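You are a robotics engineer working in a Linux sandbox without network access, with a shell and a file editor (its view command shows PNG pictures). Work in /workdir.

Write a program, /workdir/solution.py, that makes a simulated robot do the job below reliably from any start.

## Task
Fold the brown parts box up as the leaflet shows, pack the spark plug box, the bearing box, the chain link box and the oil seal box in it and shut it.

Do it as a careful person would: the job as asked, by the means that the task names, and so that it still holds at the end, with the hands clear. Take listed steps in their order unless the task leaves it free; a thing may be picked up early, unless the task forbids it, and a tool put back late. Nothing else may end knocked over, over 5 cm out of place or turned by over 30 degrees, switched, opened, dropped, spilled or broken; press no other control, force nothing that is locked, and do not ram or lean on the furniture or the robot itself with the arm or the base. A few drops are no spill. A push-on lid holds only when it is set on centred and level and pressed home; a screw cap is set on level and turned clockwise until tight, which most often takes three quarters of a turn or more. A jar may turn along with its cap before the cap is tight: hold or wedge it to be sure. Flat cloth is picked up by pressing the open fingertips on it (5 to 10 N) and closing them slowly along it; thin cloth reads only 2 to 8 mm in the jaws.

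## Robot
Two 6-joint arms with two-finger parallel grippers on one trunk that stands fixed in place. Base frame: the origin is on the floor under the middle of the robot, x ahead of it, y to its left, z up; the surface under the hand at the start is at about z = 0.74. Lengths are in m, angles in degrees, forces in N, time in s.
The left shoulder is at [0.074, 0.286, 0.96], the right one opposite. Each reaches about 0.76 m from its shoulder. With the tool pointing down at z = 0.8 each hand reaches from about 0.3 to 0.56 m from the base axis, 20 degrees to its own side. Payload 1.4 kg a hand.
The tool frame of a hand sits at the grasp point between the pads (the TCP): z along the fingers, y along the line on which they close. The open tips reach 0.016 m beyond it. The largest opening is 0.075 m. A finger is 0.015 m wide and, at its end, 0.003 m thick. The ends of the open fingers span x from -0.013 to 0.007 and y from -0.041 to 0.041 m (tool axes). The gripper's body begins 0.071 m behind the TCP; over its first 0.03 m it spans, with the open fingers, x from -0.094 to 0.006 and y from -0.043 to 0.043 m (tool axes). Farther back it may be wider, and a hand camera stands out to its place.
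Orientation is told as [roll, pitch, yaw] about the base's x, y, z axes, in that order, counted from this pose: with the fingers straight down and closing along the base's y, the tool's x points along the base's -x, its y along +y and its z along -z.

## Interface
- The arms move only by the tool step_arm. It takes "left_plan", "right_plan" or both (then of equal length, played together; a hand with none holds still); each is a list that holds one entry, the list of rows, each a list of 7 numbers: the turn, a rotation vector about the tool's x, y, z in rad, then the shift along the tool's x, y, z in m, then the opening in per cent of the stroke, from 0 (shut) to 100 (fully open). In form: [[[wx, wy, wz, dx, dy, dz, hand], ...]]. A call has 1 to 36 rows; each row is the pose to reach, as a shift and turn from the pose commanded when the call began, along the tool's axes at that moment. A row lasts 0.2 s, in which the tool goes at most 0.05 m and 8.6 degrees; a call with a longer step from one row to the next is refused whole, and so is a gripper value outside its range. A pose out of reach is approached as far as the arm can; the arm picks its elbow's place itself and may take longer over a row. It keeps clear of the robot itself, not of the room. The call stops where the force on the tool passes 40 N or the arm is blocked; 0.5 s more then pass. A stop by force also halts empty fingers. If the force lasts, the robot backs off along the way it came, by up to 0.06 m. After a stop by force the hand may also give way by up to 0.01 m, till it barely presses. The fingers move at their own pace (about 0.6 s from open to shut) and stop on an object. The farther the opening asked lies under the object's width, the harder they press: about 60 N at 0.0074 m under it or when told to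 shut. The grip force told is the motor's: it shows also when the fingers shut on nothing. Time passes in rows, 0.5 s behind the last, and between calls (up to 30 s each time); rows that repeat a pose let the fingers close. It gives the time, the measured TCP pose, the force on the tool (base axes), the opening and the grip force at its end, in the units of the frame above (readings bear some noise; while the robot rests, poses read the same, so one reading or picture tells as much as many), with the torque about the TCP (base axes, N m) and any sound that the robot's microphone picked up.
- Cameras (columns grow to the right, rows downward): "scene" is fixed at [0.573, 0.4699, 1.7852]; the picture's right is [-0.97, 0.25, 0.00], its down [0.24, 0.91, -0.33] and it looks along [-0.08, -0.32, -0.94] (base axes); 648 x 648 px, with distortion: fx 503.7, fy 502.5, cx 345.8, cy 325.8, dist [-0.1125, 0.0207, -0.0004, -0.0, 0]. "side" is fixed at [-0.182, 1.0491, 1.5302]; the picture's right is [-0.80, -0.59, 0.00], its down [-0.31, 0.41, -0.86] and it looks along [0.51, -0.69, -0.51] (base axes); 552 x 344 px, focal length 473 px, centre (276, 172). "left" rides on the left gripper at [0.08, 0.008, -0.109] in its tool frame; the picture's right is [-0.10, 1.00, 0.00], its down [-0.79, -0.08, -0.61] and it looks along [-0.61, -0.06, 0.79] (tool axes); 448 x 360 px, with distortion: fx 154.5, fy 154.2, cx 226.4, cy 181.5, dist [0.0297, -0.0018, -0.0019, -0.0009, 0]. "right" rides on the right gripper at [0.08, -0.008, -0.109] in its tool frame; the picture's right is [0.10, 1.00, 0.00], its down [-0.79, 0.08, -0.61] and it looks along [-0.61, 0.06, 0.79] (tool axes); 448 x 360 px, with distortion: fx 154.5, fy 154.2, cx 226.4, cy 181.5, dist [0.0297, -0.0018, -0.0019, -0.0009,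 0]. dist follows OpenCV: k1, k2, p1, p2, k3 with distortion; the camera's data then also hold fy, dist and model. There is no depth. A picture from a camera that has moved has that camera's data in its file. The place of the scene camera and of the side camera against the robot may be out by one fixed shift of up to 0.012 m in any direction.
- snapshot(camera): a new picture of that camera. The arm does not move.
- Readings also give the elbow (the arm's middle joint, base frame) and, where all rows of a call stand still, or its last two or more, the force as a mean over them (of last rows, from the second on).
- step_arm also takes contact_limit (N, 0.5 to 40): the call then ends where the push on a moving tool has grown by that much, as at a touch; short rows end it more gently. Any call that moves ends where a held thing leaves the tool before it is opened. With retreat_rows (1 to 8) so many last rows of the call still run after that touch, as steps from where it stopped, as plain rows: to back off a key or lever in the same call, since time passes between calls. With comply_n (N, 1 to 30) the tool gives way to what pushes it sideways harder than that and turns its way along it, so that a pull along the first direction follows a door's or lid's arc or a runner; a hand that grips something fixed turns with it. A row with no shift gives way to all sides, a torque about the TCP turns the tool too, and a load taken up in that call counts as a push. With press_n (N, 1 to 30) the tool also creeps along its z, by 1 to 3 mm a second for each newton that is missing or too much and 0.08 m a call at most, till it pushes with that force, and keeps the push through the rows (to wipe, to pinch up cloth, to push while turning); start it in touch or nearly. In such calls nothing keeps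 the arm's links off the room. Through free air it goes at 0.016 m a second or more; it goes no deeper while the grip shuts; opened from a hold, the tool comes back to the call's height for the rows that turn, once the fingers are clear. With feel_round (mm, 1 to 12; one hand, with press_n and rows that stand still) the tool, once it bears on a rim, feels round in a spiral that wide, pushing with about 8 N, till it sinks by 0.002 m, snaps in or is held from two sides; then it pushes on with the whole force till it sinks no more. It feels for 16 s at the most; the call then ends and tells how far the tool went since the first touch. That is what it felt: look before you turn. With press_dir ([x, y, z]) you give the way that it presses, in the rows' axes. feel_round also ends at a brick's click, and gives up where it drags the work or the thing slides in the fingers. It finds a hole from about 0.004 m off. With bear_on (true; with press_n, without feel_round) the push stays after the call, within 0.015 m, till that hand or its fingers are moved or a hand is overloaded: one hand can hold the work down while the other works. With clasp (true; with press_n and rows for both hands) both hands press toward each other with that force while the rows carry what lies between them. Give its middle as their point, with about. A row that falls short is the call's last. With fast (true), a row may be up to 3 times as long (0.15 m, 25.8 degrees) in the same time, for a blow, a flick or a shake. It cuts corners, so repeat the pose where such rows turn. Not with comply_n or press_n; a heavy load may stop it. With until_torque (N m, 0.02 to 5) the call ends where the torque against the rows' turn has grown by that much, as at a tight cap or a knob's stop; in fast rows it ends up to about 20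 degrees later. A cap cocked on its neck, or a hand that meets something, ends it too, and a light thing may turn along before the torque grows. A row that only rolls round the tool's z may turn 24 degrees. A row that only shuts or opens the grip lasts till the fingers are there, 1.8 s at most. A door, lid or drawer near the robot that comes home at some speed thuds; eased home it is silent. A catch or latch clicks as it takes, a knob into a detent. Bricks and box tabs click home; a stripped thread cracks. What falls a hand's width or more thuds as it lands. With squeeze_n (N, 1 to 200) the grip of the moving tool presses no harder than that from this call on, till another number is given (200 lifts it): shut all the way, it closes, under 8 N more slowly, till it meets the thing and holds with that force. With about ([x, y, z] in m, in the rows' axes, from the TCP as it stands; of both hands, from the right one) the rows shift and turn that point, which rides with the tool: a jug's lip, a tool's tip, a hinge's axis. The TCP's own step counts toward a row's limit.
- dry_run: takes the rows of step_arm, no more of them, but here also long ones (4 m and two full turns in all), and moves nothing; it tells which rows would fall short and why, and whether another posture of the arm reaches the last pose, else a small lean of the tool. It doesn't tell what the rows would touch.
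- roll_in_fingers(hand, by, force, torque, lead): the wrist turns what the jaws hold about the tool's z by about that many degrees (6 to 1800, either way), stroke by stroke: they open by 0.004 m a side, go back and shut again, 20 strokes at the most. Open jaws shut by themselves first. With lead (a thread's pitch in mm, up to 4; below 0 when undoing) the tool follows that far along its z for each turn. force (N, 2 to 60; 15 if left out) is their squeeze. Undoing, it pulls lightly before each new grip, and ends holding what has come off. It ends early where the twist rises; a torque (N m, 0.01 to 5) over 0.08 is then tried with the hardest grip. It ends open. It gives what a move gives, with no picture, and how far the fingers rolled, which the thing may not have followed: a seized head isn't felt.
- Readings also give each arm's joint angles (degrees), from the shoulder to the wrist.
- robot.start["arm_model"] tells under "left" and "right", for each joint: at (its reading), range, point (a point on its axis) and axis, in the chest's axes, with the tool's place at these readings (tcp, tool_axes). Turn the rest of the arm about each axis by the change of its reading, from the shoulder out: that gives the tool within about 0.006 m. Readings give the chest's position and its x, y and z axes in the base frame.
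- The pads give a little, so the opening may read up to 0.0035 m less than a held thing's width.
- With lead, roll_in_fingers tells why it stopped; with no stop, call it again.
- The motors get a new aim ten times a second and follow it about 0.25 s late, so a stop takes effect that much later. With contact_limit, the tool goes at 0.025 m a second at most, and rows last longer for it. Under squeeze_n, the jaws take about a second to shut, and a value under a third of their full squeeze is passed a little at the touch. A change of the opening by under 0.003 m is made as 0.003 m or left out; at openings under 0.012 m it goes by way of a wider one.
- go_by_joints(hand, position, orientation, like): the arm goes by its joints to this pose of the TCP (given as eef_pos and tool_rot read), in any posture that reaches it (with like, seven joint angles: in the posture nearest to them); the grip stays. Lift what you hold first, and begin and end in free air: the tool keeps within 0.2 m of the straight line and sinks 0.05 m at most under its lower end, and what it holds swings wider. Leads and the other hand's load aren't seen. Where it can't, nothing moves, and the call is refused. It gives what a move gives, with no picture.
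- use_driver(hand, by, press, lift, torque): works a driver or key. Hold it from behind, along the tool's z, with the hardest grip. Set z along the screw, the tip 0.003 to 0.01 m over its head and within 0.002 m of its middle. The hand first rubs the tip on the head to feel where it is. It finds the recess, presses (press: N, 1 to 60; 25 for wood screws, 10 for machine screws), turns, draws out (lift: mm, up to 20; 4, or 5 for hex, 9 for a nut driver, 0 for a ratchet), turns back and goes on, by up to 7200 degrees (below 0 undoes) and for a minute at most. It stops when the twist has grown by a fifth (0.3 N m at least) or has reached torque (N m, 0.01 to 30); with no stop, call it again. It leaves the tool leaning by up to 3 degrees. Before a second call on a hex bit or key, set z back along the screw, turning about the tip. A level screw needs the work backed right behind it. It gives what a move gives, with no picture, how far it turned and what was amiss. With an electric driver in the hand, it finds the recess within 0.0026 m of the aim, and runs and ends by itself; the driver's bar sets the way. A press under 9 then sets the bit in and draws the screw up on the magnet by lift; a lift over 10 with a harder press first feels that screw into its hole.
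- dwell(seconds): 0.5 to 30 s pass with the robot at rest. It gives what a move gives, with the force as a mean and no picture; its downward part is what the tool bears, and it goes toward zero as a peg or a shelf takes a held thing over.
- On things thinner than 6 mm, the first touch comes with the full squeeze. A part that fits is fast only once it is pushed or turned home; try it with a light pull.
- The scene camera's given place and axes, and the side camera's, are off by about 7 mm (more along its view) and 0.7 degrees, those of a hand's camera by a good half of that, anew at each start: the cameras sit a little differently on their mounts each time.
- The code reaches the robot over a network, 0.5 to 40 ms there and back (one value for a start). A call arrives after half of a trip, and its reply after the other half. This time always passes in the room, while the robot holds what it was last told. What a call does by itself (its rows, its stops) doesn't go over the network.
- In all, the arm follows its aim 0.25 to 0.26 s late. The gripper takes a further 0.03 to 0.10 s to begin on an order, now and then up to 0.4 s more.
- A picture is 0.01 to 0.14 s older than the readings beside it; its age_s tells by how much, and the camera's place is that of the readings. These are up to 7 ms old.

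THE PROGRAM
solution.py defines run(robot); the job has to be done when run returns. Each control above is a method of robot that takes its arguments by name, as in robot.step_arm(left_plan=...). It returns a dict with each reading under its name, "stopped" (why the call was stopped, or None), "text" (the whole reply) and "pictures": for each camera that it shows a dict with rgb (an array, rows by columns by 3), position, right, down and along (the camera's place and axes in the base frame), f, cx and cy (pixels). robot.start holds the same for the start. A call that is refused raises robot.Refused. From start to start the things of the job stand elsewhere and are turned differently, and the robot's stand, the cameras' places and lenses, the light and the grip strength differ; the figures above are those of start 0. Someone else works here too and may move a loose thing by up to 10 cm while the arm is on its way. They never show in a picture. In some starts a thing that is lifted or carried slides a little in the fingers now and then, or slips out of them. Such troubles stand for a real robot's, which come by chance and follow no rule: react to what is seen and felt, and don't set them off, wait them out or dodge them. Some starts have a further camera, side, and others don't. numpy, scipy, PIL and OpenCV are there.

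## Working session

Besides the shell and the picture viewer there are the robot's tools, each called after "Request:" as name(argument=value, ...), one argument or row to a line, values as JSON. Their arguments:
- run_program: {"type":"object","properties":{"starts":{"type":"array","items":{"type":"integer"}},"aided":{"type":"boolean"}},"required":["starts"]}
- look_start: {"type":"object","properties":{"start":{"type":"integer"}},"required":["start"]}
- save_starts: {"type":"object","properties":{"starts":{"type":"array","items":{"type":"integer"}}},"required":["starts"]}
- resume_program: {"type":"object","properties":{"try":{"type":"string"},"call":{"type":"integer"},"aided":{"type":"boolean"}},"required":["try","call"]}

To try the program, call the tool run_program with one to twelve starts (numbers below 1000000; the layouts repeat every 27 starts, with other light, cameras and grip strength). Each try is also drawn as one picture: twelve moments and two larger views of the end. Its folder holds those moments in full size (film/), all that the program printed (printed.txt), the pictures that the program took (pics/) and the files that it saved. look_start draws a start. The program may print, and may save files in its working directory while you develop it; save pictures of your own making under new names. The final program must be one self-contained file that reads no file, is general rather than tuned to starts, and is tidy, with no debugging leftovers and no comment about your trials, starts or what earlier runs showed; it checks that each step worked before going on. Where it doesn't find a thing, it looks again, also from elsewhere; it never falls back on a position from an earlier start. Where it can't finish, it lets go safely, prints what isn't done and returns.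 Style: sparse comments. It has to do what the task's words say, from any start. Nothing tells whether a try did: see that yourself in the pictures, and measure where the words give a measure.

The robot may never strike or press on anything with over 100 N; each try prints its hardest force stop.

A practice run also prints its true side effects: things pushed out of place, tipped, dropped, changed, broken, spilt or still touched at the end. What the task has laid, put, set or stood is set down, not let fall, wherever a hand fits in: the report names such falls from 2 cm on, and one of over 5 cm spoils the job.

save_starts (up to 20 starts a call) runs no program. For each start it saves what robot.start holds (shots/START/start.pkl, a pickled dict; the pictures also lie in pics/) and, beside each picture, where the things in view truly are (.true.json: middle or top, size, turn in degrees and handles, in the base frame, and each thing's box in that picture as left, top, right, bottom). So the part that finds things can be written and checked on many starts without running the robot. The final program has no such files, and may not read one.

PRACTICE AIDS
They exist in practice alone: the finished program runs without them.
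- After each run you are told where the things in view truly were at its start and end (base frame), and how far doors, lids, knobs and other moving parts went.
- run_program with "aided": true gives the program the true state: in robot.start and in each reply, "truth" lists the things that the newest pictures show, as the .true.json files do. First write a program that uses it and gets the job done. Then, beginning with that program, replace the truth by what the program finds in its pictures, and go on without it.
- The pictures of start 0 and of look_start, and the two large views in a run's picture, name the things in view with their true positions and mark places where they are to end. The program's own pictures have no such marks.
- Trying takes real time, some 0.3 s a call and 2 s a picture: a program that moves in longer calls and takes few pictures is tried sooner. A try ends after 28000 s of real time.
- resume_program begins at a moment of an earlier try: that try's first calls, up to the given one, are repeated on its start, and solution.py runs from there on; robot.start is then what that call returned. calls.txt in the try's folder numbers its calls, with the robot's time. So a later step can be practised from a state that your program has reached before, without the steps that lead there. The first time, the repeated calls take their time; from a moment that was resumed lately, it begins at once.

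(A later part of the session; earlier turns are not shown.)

View /tmp/g0.png

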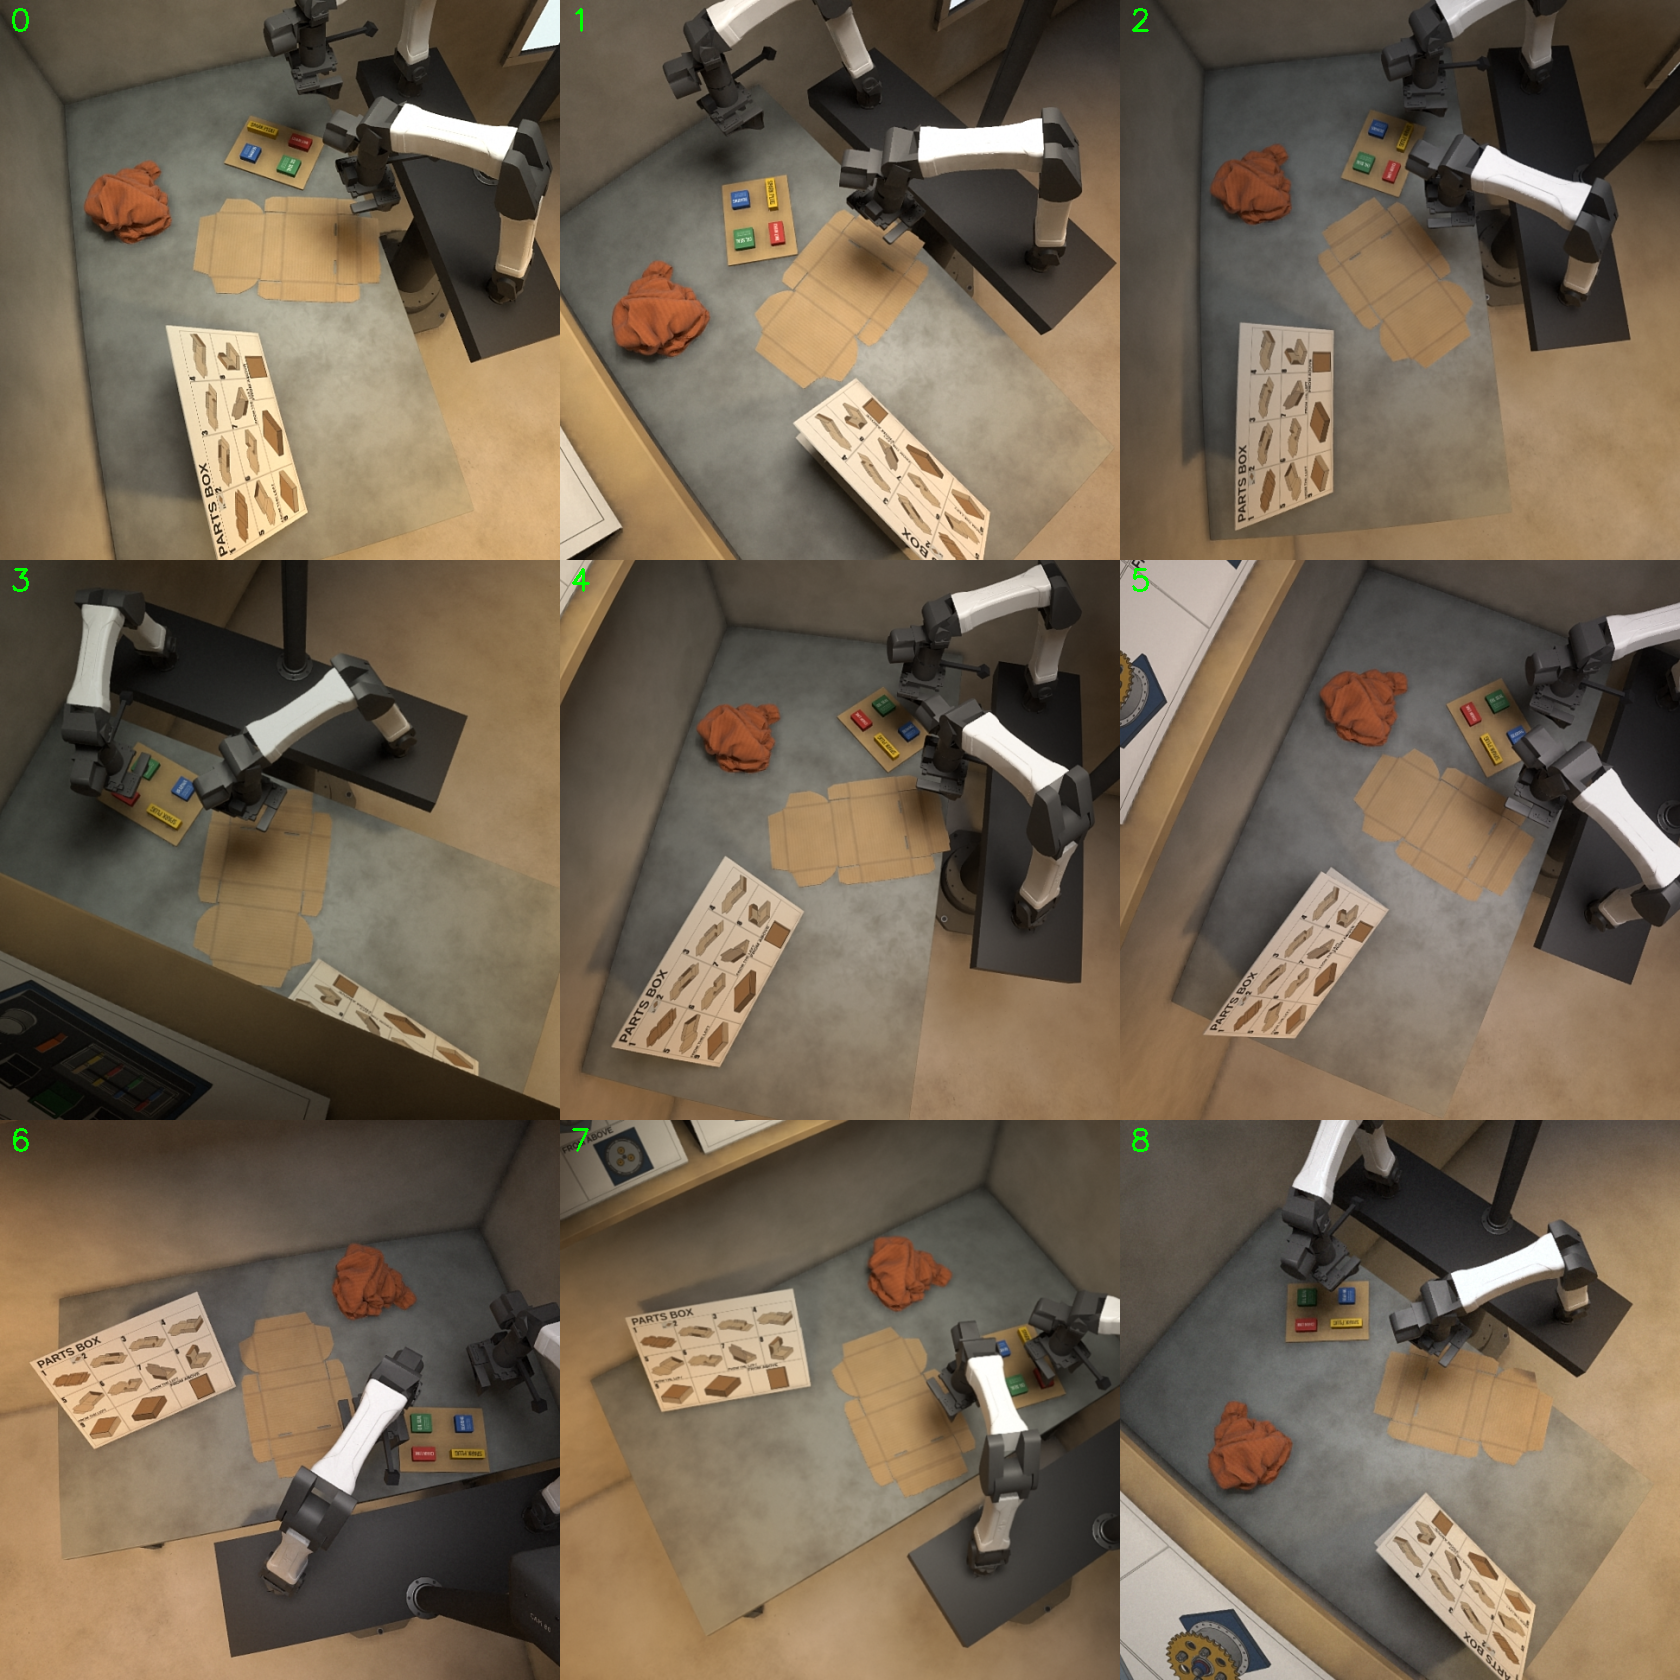

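View /tmp/g1.png

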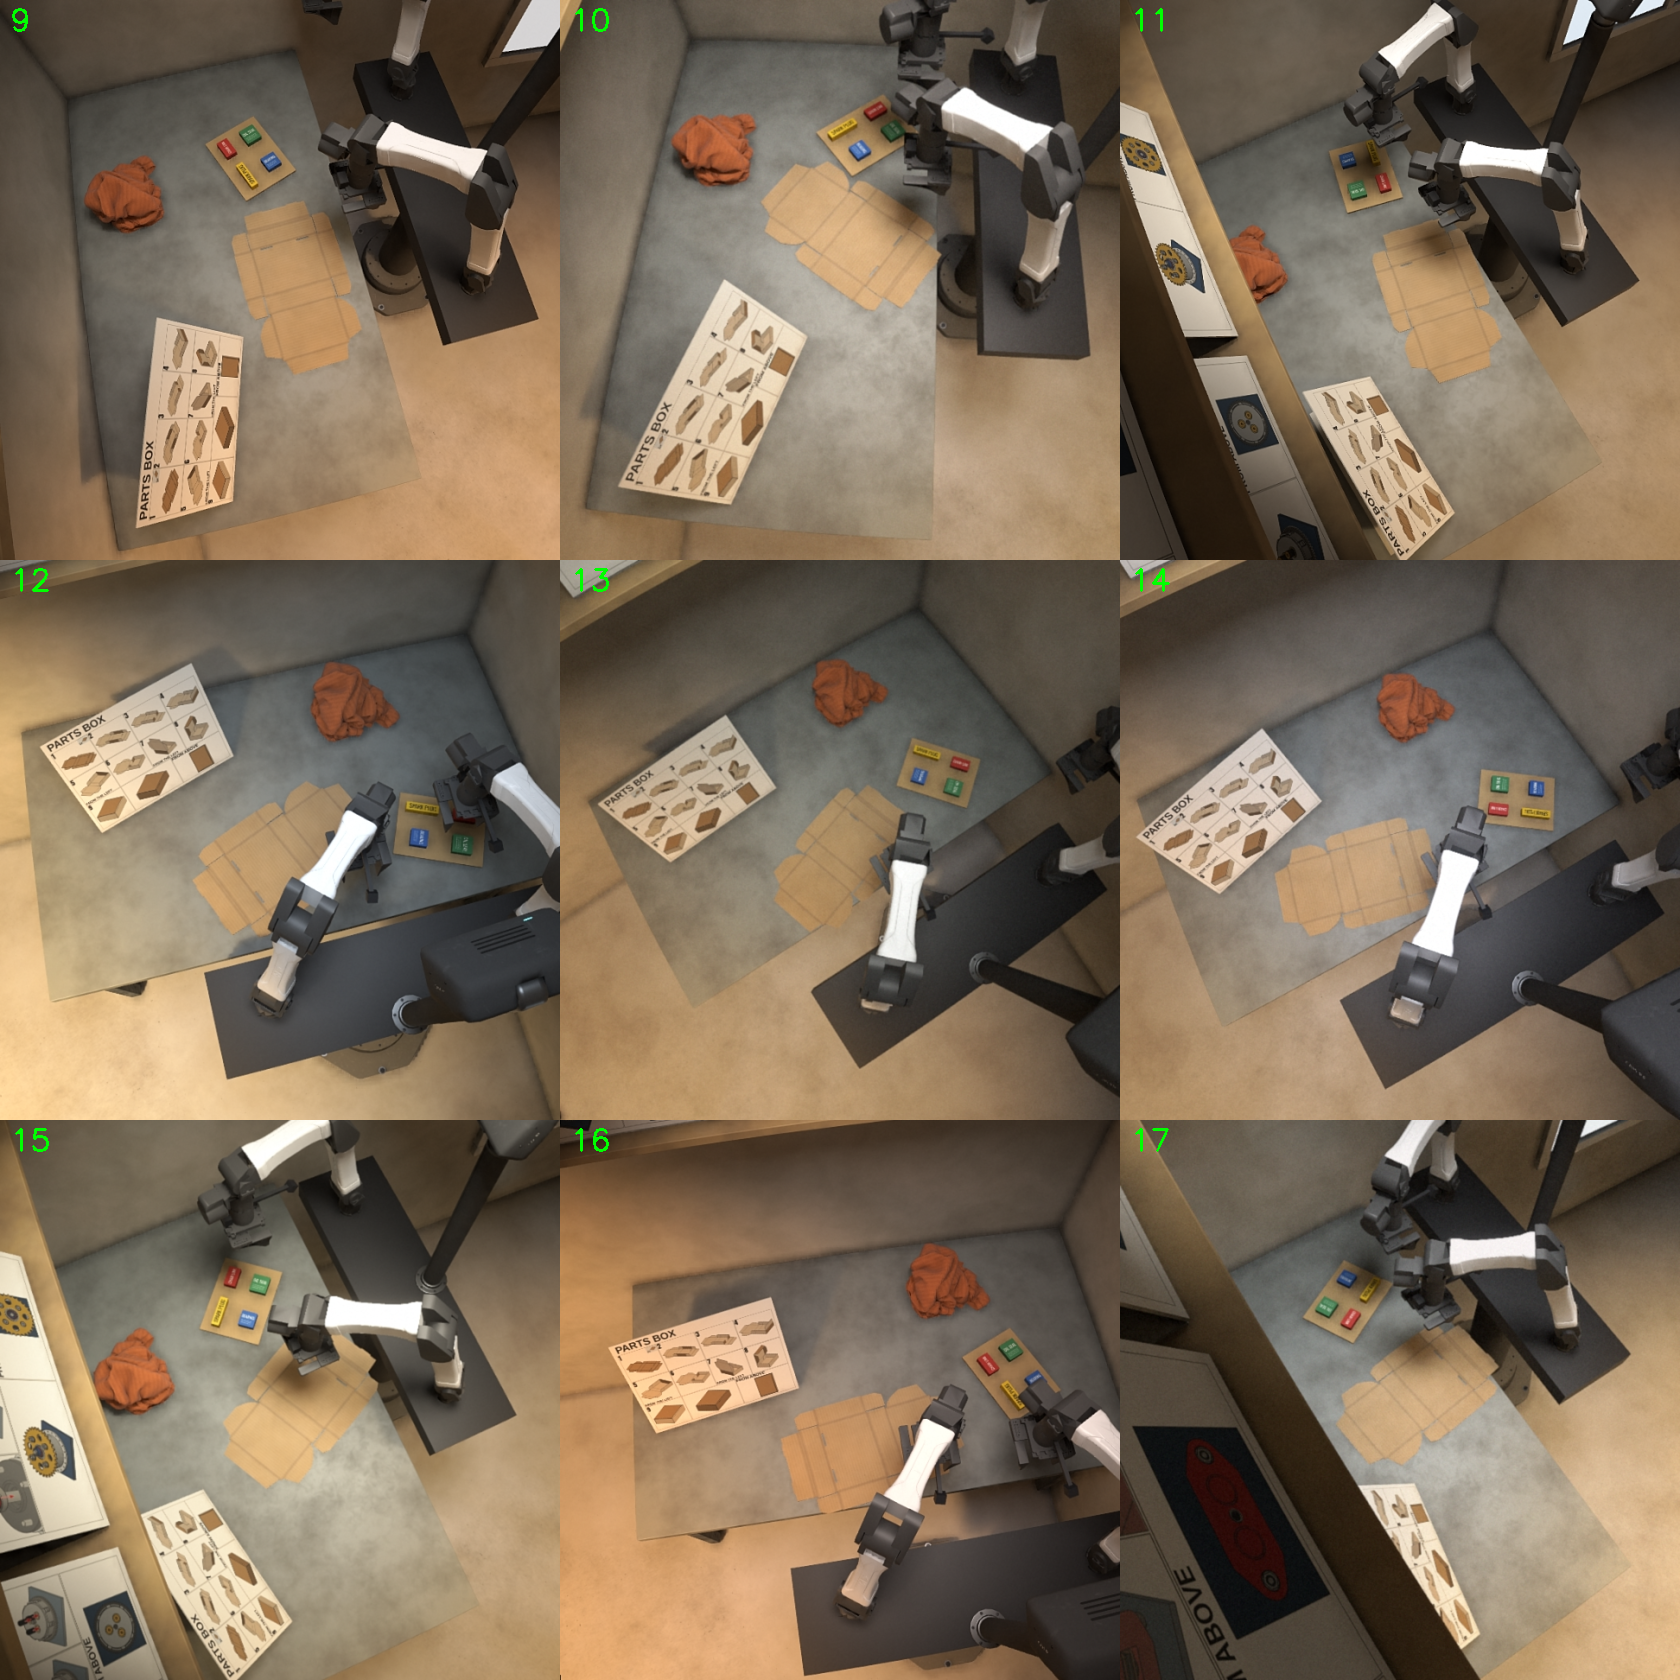

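```bash
cd /workdir; python3 -c "
import cv2, numpy as np, json, pickle
for s in range(40):
    T={}
    for cam in ['scene','side','left','right']:
        try: T.update({t['name']:t for t in json.load(open(f'shots/{s}/pics/000_{cam}.true.json'))['things']})
        except Exception as e: print('no',cam)
    c=json.load(open(f'shots/{s}/pics/000_scene.json'))
    d=pickle.load(open(f'shots/{s}/start.pkl','rb'))
    b=T['brown parts box']; o=T.get('order board',{})
    print(s,b['centre'],b['yaw'],'| board',o.get('centre'),o.get('yaw'),'|',c['position'],c['f'], len(T), d['chest position'], d['left_eef_pos'],d['right_eef_pos'], d['pictures']['scene']['rgb'].shape)
names=set()
for s in range(40):
  for cam in ['scene','side','left','right']:
    for t in json.load(open(f'shots/{s}/pics/000_{cam}.true.json'))['things']: names.add((t['name'],str(t.get('size'))))
for n in sorted(names): print(n)
"
```

```text
0 [0.434, 0.036, 0.741] -108.0 | board [0.449, -0.276, 0.744] 53.0 | [0.573, 0.4699, 1.7852] 503.7 16 [-0.0, 0.0001, 0.9598] [0.2724, 0.034, 0.9526] [0.3055, -0.2507, 0.9941] (648, 648, 3)
1 [0.382, 0.021, 0.741] -78.0 | board [0.475, -0.264, 0.744] -31.0 | [0.6314, 0.3071, 1.8068] 511.0 16 [-0.0001, 0.0001, 0.9597] [0.2728, 0.0312, 0.9527] [0.3548, -0.389, 0.9529] (648, 648, 3)
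2 [0.522, 0.152, 0.741] 30.0 | board [0.493, -0.185, 0.744] -25.0 | [0.472, 0.4173, 1.8866] 482.8 16 [0.0002, -0.0, 0.96] [0.3188, 0.097, 0.9805] [0.3367, -0.206, 0.9536] (648, 648, 3)
3 [0.398, 0.111, 0.741] -75.0 | board [0.351, -0.202, 0.744] 172.0 | [0.7495, 0.3371, 2.1988] 735.2 16 [-0.0001, 0.0001, 0.9601] [0.3263, 0.0796, 0.9525] [0.3655, -0.2115, 0.953] (648, 648, 3)
4 [0.429, 0.095, 0.741] -72.0 | board [0.459, -0.219, 0.744] -132.0 | [0.4119, 0.5281, 1.8675] 511.9 16 [-0.0, 0.0002, 0.96] [0.272, 0.0399, 0.9527] [0.3444, -0.1936, 0.9524] (648, 648, 3)
5 [0.436, 0.222, 0.741] -100.0 | board [0.459, -0.093, 0.744] -131.0 | [0.4915, 0.4086, 1.9036] 496.8 16 [-0.0001, 0.0, 0.9598] [0.3016, 0.1423, 1.0149] [0.3172, -0.1045, 0.9541] (648, 648, 3)
6 [0.481, 0.172, 0.741] -90.0 | board [0.316, -0.184, 0.744] -13.0 | [0.0695, 0.2578, 1.9099] 518.4 16 [0.0, -0.0001, 0.9599] [0.2679, 0.0525, 0.9985] [0.3613, -0.2645, 0.9537] (648, 648, 3)
7 [0.458, 0.233, 0.741] -99.0 | board [0.445, -0.133, 0.744] 76.0 | [0.0719, 0.6019, 2.1806] 654.0 16 [0.0002, -0.0, 0.96] [0.3626, 0.1601, 0.9524] [0.3211, -0.0958, 0.9527] (648, 648, 3)
8 [0.42, 0.176, 0.741] 23.0 | board [0.424, -0.242, 0.744] -141.0 | [0.6197, 0.2421, 1.9182] 493.2 16 [0.0, 0.0001, 0.9601] [0.3211, 0.0905, 0.9542] [0.3341, -0.2111, 0.9536] (648, 648, 3)
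9 [0.494, 0.107, 0.741] 2.0 | board None None | [0.5507, 0.4659, 1.9023] 484.4 16 [-0.0, -0.0001, 0.96] [0.2718, 0.0364, 0.9535] [0.2266, -0.4962, 1.0118] (648, 648, 3)
10 [0.438, 0.142, 0.741] -123.0 | board [0.449, -0.196, 0.744] 129.0 | [0.4304, 0.625, 1.8519] 536.3 16 [0.0001, -0.0, 0.9599] [0.2689, 0.054, 0.9528] [0.2953, -0.1549, 1.0256] (648, 648, 3)
11 [0.404, 0.118, 0.741] -10.0 | board [0.415, -0.292, 0.744] -11.0 | [0.6888, 0.5712, 2.1831] 600.8 16 [-0.0, 0.0001, 0.9599] [0.2725, 0.0349, 0.9537] [0.3144, -0.2394, 0.9816] (648, 648, 3)
12 [0.408, 0.23, 0.741] -157.0 | board [0.393, -0.246, 0.744] 156.0 | [-0.0234, 0.2459, 2.1952] 665.8 16 [-0.0001, -0.0002, 0.9601] [0.2733, 0.028, 0.9541] [0.3244, -0.2244, 0.9735] (648, 648, 3)
13 [0.463, 0.1, 0.741] 17.0 | board None None | [0.2586, 0.1997, 1.9279] 439.7 16 [-0.0, 0.0002, 0.9599] [0.2684, 0.0576, 0.9538] [0.222, -0.5036, 0.9536] (648, 648, 3)
14 [0.437, 0.197, 0.741] -14.0 | board [0.423, -0.296, 0.744] -36.0 | [0.1858, 0.1925, 1.8967] 451.5 16 [-0.0001, -0.0, 0.96] [0.2724, 0.0337, 0.9537] [0.226, -0.4966, 0.9983] (648, 648, 3)
15 [0.366, 0.126, 0.741] -62.0 | board [0.448, -0.203, 0.744] 140.0 | [0.5452, 0.4597, 2.1982] 613.0 16 [0.0003, -0.0001, 0.9601] [0.324, 0.0897, 0.9525] [0.3475, -0.2527, 0.9928] (648, 648, 3)
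16 [0.454, 0.242, 0.741] -172.0 | board None None | [0.0682, 0.2776, 2.2018] 627.3 16 [0.0002, -0.0001, 0.96] [0.3247, 0.0771, 0.9541] [0.2918, -0.163, 0.9896] (648, 648, 3)
17 [0.405, 0.166, 0.741] -83.0 | board [0.479, -0.196, 0.744] -62.0 | [0.7976, 0.6276, 2.1716] 616.3 16 [0.0002, 0.0001, 0.9602] [0.3272, 0.0762, 0.9535] [0.2948, -0.1564, 0.9761] (648, 648, 3)
18 [0.52, 0.133, 0.741] 4.0 | board [0.539, -0.289, 0.744] -18.0 | [0.6778, 0.3301, 1.9089] 488.8 16 [-0.0001, -0.0, 0.96] [0.2725, 0.0328, 0.9539] [0.2259, -0.4991, 0.9539] (648, 648, 3)
19 [0.424, 0.046, 0.741] -104.0 | board None None | [0.4769, 0.0799, 1.9496] 473.7 16 [0.0001, 0.0, 0.9601] [0.2698, 0.0379, 0.953] [0.1961, -0.5192, 0.9524] (648, 648, 3)
20 [0.475, 0.203, 0.741] -5.0 | board None None | [0.6343, 0.442, 1.89] 495.9 16 [0.0001, 0.0001, 0.96] [0.3087, 0.1269, 0.9538] [0.2605, -0.46, 1.0031] (648, 648, 3)
21 [0.449, 0.241, 0.741] 2.0 | board [0.393, -0.139, 0.744] -17.0 | [0.6826, 0.3442, 1.8851] 577.8 16 [-0.0, 0.0001, 0.9601] [0.3058, 0.1343, 0.9985] [0.2641, -0.0673, 1.0041] (648, 648, 3)
22 [0.407, 0.189, 0.741] -120.0 | board [0.467, -0.146, 0.744] 32.0 | [0.3855, 0.1933, 1.9083] 498.2 16 [0.0001, 0.0002, 0.9601] [0.2579, 0.0889, 1.0167] [0.2845, -0.1739, 1.0171] (648, 648, 3)
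23 [0.458, 0.084, 0.741] -102.0 | board [0.495, -0.251, 0.744] 45.0 | [0.515, 0.4464, 1.9176] 521.2 16 [0.0002, 0.0001, 0.9599] [0.2707, 0.0336, 0.9769] [0.2198, -0.5026, 0.9519] (648, 648, 3)
24 [0.42, 0.266, 0.741] -108.0 | board [0.452, -0.135, 0.744] 148.0 | [0.1574, 0.434, 1.871] 450.6 16 [-0.0001, -0.0001, 0.9599] [0.2971, 0.1557, 0.9791] [0.2577, -0.093, 1.0083] (648, 648, 3)
25 [0.439, 0.12, 0.741] -65.0 | board [0.389, -0.174, 0.744] -72.0 | [0.6251, 0.4666, 1.8845] 564.1 16 [0.0001, 0.0001, 0.9601] [0.3153, 0.1092, 0.977] [0.3608, -0.16, 0.953] (648, 648, 3)
26 [0.444, 0.197, 0.741] -102.0 | board None None | [0.546, 0.3759, 2.1946] 615.3 16 [0.0001, -0.0001, 0.9599] [0.3522, 0.1806, 0.9525] [0.2611, -0.0795, 0.983] (648, 648, 3)
27 [0.434, 0.036, 0.741] -108.0 | board [0.449, -0.276, 0.744] 53.0 | [0.7152, 0.0568, 1.8322] 481.2 16 [0.0001, -0.0, 0.9599] [0.2744, 0.0159, 0.9777] [0.32, -0.2885, 0.9523] (648, 648, 3)
28 [0.382, 0.021, 0.741] -78.0 | board [0.475, -0.264, 0.744] -31.0 | [0.6913, 0.2403, 1.7968] 527.8 16 [-0.0003, 0.0001, 0.9601] [0.272, 0.0378, 0.9528] [0.289, -0.2693, 1.0166] (648, 648, 3)
29 [0.522, 0.152, 0.741] 30.0 | board [0.493, -0.185, 0.744] -25.0 | [0.474, 0.5301, 2.2194] 669.2 16 [-0.0002, -0.0, 0.9599] [0.2714, 0.0447, 0.9975] [0.3759, -0.2098, 0.9538] (648, 648, 3)
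30 [0.398, 0.111, 0.741] -75.0 | board [0.351, -0.202, 0.744] 172.0 | [0.4816, 0.3696, 1.8865] 473.2 16 [-0.0, 0.0001, 0.9598] [0.2681, 0.0464, 0.9824] [0.3447, -0.1923, 0.953] (648, 648, 3)
31 [0.429, 0.095, 0.741] -72.0 | board [0.459, -0.219, 0.744] -132.0 | [0.5131, 0.3547, 1.9111] 462.4 16 [-0.0003, -0.0001, 0.9602] [0.2725, 0.0343, 0.9528] [0.2912, -0.1633, 1.0036] (648, 648, 3)
32 [0.436, 0.222, 0.741] -100.0 | board None None | [0.189, 0.3731, 1.8733] 475.5 16 [0.0, 0.0, 0.9601] [0.3576, 0.1712, 0.9541] [0.256, -0.0986, 1.0131] (648, 648, 3)
33 [0.481, 0.172, 0.741] -90.0 | board [0.316, -0.184, 0.744] -13.0 | [0.0987, 0.3018, 1.9149] 461.4 16 [0.0, -0.0, 0.9601] [0.2707, 0.0461, 0.9537] [0.3391, -0.2032, 0.9861] (648, 648, 3)
34 [0.458, 0.233, 0.741] -99.0 | board [0.445, -0.132, 0.744] 76.0 | [0.7203, 0.4302, 1.9] 448.5 16 [-0.0, 0.0001, 0.96] [0.3602, 0.1651, 0.9528] [0.3222, -0.0867, 0.9531] (648, 648, 3)
35 [0.42, 0.176, 0.741] 23.0 | board None None | [0.6432, 0.0845, 1.9771] 495.3 16 [0.0002, 0.0001, 0.9599] [0.2681, 0.0508, 0.954] [0.2356, -0.4887, 1.0102] (648, 648, 3)
36 [0.494, 0.107, 0.741] 2.0 | board None None | [0.6908, 0.2571, 2.3057] 575.2 16 [0.0001, 0.0001, 0.9601] [0.2732, 0.031, 0.9535] [0.2264, -0.4957, 0.9944] (648, 648, 3)
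37 [0.438, 0.142, 0.741] -123.0 | board [0.449, -0.196, 0.744] 129.0 | [0.6438, 0.4249, 1.8939] 457.7 16 [0.0, 0.0, 0.9602] [0.2654, 0.0643, 1.0018] [0.3347, -0.2096, 0.9921] (648, 648, 3)
38 [0.404, 0.118, 0.741] -10.0 | board [0.415, -0.292, 0.744] -11.0 | [0.5332, 0.3975, 1.8923] 453.8 16 [-0.0002, -0.0, 0.96] [0.2737, 0.0279, 0.9534] [0.3254, -0.2237, 0.9537] (648, 648, 3)
39 [0.408, 0.23, 0.741] -157.0 | board [0.393, -0.246, 0.744] 156.0 | [0.0768, 0.2719, 2.222] 652.1 16 [0.0001, -0.0002, 0.9599] [0.2704, 0.0516, 0.9534] [0.3212, -0.2294, 0.9745] (648, 648, 3)
('bearing box', '[0.046, 0.046, 0.018]')
('brown parts box', '[0.193, 0.143, 0.003]')
('brown parts box back wall', 'None')
('brown parts box front wall', 'None')
('brown parts box inner wall', 'None')
('brown parts box inside', '[0.166, 0.106]')
('brown parts box left back ear', 'None')
('brown parts box left front ear', 'None')
('brown parts box left lid wing', 'None')
('brown parts box left side', 'None')
('brown parts box lid', 'None')
('brown parts box lid flap', 'None')
('brown parts box right back ear', 'None')
('brown parts box right front ear', 'None')
('brown parts box right lid wing', 'None')
('brown parts box right side', 'None')
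('brown parts box wall top', 'None')
('chain link box', '[0.036, 0.06, 0.018]')
('oil seal box', '[0.05, 0.054, 0.017]')
('order board', '[0.18, 0.24, 0.009]')
('spark plug box', '[0.023, 0.088, 0.022]')
```

View /tmp/g2.png

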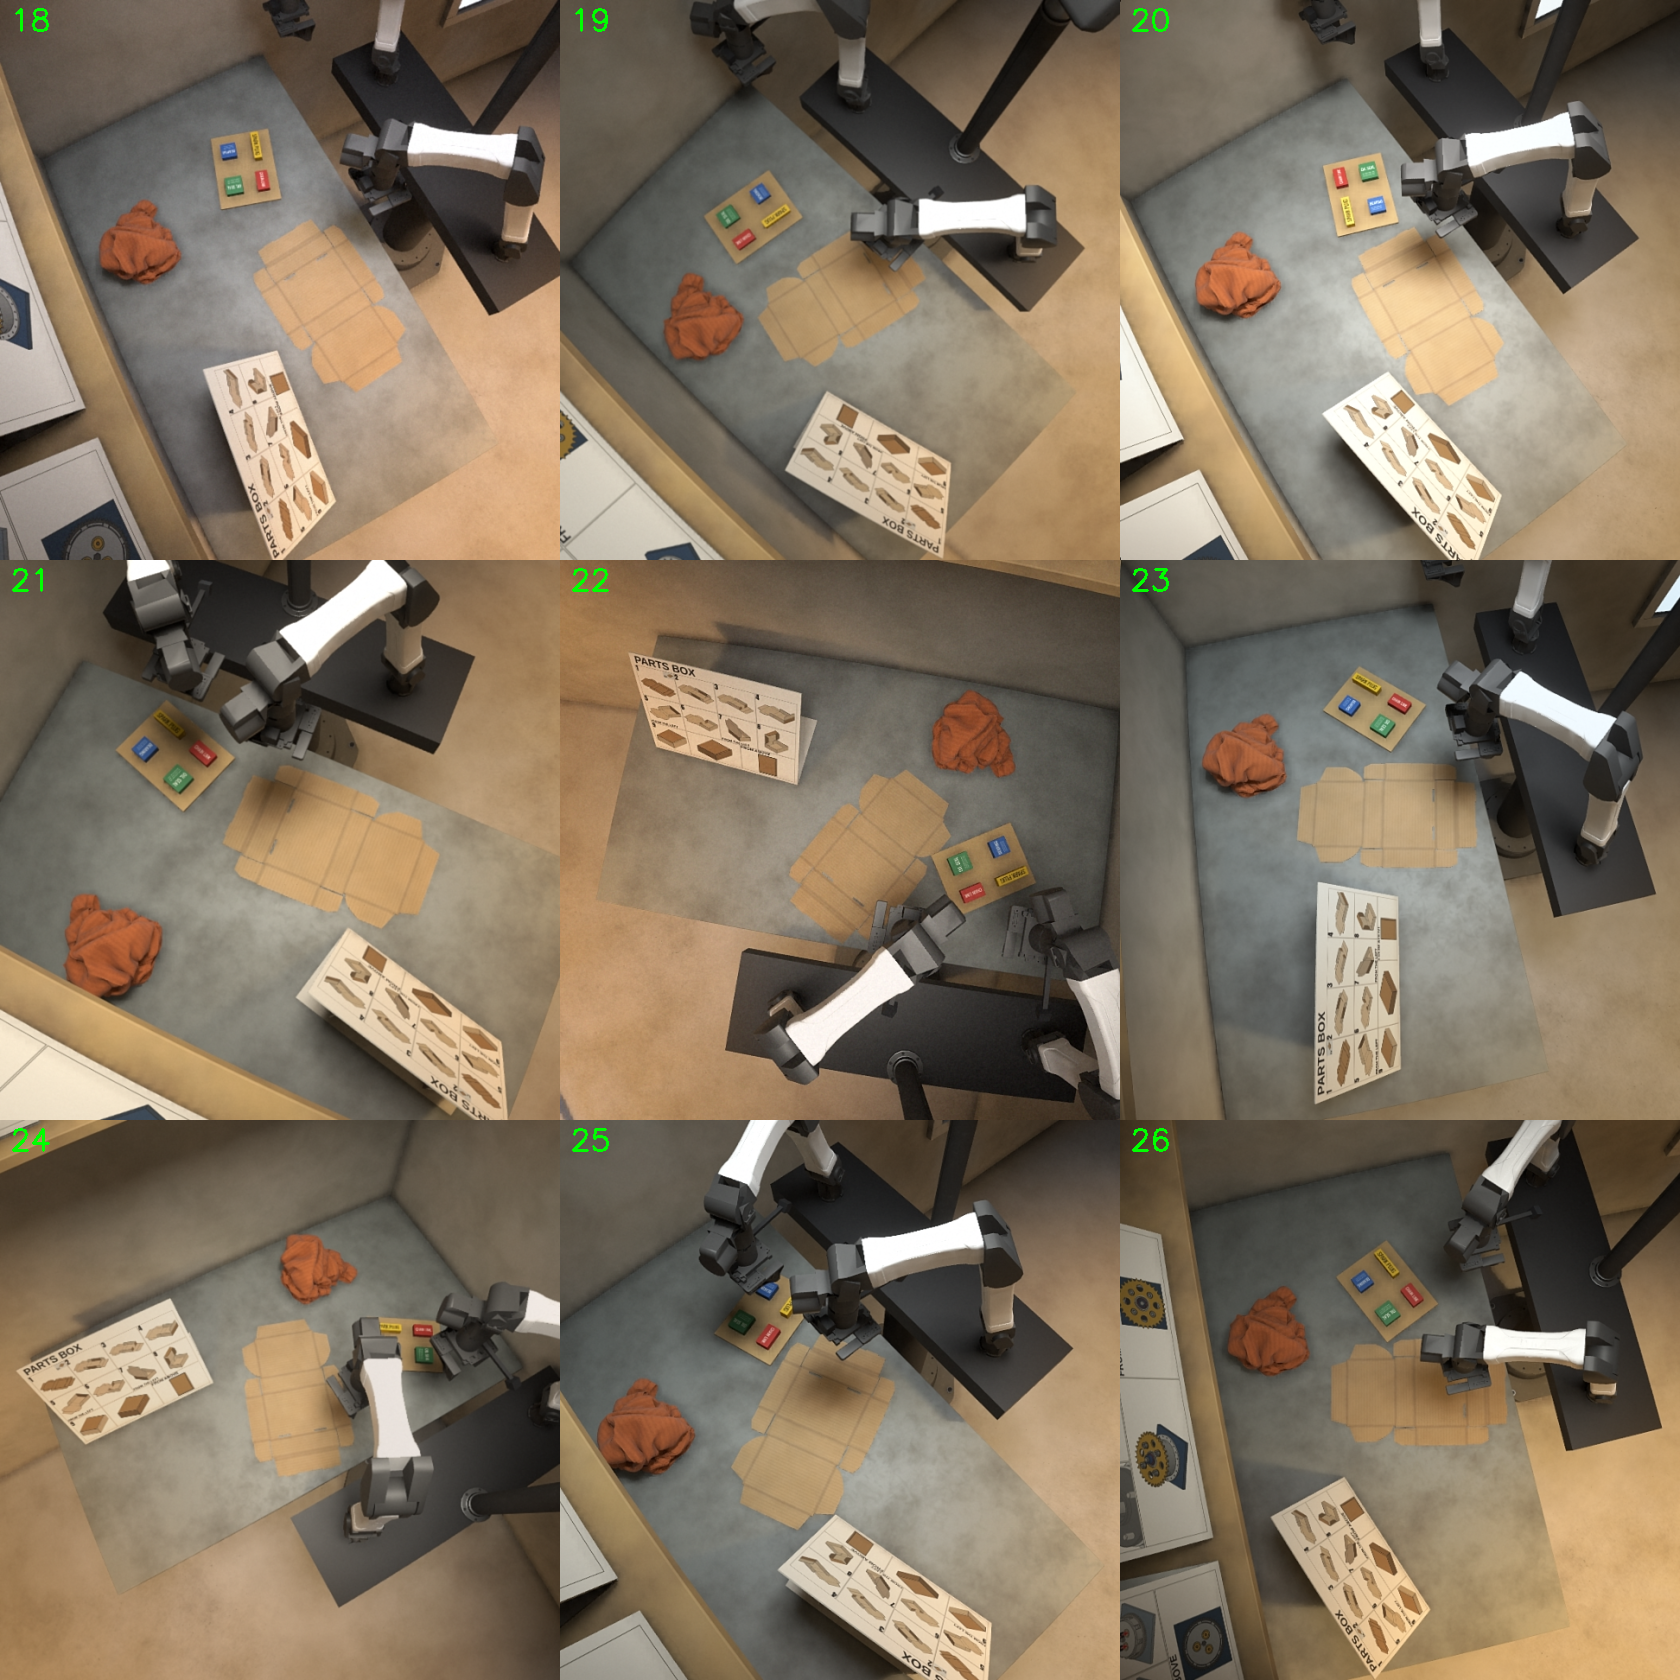

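```bash
cd /workdir; cat > /tmp/geo.py <<'E'
import numpy as np, json, collections
acc=collections.defaultdict(lambda: collections.defaultdict(list))
for s in range(40):
    T={}
    for cam in ['scene','side','left','right']:
        T.update({t['name']:t for t in json.load(open(f'shots/{s}/pics/000_{cam}.true.json'))['things']})
    b=T['brown parts box']; c=np.array(b['centre'])
    # refine yaw
    l,r=T.get('brown parts box left side'),T.get('brown parts box right side')
    a=np.radians(b['yaw'])
    if l and r:
        d=np.array(r['centre'])-np.array(l['centre']); a=np.arctan2(d[1],d[0])
    R=np.array([[np.cos(a),-np.sin(a),0],[np.sin(a),np.cos(a),0],[0,0,1]])
    for n,t in T.items():
        if n.startswith('brown'):
            for k in ['centre','pivot','top']:
                if k in t: acc[n][k].append(R.T@(np.array(t[k])-c))
            if 'handles' in t: acc[n]['h'].append(R.T@(np.array(t['handles'][0])-c))
            if 'axis' in t: acc[n]['axis'].append(R.T@np.array(t['axis'])/1000); acc[n]['so'].append(np.array(t['shut_open'])/1000)
np.set_printoptions(precision=1,suppress=True)
for n in sorted(acc):
    print(n,len(acc[n].get('centre',[])),{k:np.mean(v,0)*1000 for k,v in acc[n].items()})
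E
python3 /tmp/geo.py; python3 -c "import mujoco; print(mujoco.__version__)"
```

```text
brown parts box 40 {'centre': array([0., 0., 0.])}
brown parts box back wall 40 {'centre': array([-0.1, 97.4,  0. ]), 'pivot': array([-0.1, 71.6,  0. ]), 'axis': array([1., 0., 0.]), 'so': array([90.,  0.])}
brown parts box front wall 40 {'centre': array([ -0.1, -97.3,   0. ]), 'pivot': array([  0. , -71.7,   0. ]), 'axis': array([-1., -0.,  0.]), 'so': array([90.,  0.])}
brown parts box inner wall 37 {'centre': array([   0. , -154.6,    0. ]), 'pivot': array([  -0. , -129.4,    0. ]), 'h': array([   0.1, -171.7,    0. ]), 'axis': array([-1., -0.,  0.]), 'so': array([90.,  0.])}
brown parts box inside 0 {'top': array([0. , 1.7, 2. ])}
brown parts box left back ear 20 {'centre': array([-122.4,   96.8,    0. ]), 'pivot': array([-122.9,   68.1,    0. ]), 'h': array([-112.2,  118.5,    0. ]), 'axis': array([1., 0., 0.]), 'so': array([90.,  0.])}
brown parts box left front ear 37 {'centre': array([-122.2,  -97.6,    0. ]), 'pivot': array([-122.8,  -68.3,    0. ]), 'h': array([-111.8, -120.2,    0. ]), 'axis': array([-1., -0.,  0.]), 'so': array([90.,  0.])}
brown parts box left lid wing 11 {'centre': array([-111.6,  192.3,    0. ]), 'pivot': array([-92.4, 189.1,   0. ]), 'h': array([-127.5,  204.4,    0. ]), 'axis': array([-0.,  1.,  0.]), 'so': array([90.,  0.])}
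brown parts box left side 33 {'centre': array([-122.3,   -0.2,    0. ]), 'pivot': array([-96.6,  -0.1,   0. ]), 'axis': array([-0.,  1.,  0.]), 'so': array([90.,  0.])}
brown parts box lid 10 {'centre': array([ -0.6, 189.2,   0. ]), 'pivot': array([ -0. , 122.7,   0. ]), 'axis': array([1., 0., 0.]), 'so': array([90.,  0.])}
brown parts box lid flap 3 {'centre': array([  0.9, 276.6,   0. ]), 'pivot': array([  0.6, 255.1,   0. ]), 'h': array([  0.7, 290.2,   0. ]), 'axis': array([ 1., -0.,  0.]), 'so': array([90.,  0.])}
brown parts box right back ear 24 {'centre': array([122.1,  96.5,   0. ]), 'pivot': array([122.8,  68.1,   0. ]), 'h': array([117.9, 118.6,   0. ]), 'axis': array([1., 0., 0.]), 'so': array([90.,  0.])}
brown parts box right front ear 35 {'centre': array([122. , -97.5,   0. ]), 'pivot': array([122.7, -68.1,   0. ]), 'h': array([ 117.7, -120.2,    0. ]), 'axis': array([-1., -0.,  0.]), 'so': array([90.,  0.])}
brown parts box right lid wing 7 {'centre': array([112. , 192.1,   0. ]), 'pivot': array([ 92.5, 189.1,   0. ]), 'h': array([127.6, 203.9,   0. ]), 'axis': array([-0., -1.,  0.]), 'so': array([90.,  0.])}
brown parts box right side 34 {'centre': array([122.1,  -0.2,   0. ]), 'pivot': array([96.4, -0. ,  0. ]), 'axis': array([-0., -1.,  0.]), 'so': array([90.,  0.])}
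brown parts box wall top 38 {'centre': array([   0. , -126.1,    0. ]), 'pivot': array([   0. , -122.7,    0. ]), 'axis': array([-1., -0.,  0.]), 'so': array([90.,  0.])}
3.10.0
```

```bash
cd /workdir; python3 -c "
import cv2, numpy as np
im=cv2.imread('shots/12/pics/000_scene.png')
a=cv2.resize(im[110:330,35:285],None,fx=6,fy=6,interpolation=cv2.INTER_LANCZOS4)
cv2.imwrite('/tmp/a.png',a)
"; ls shots/*/pics/000_side.png | wc -l
```

```text
40
```

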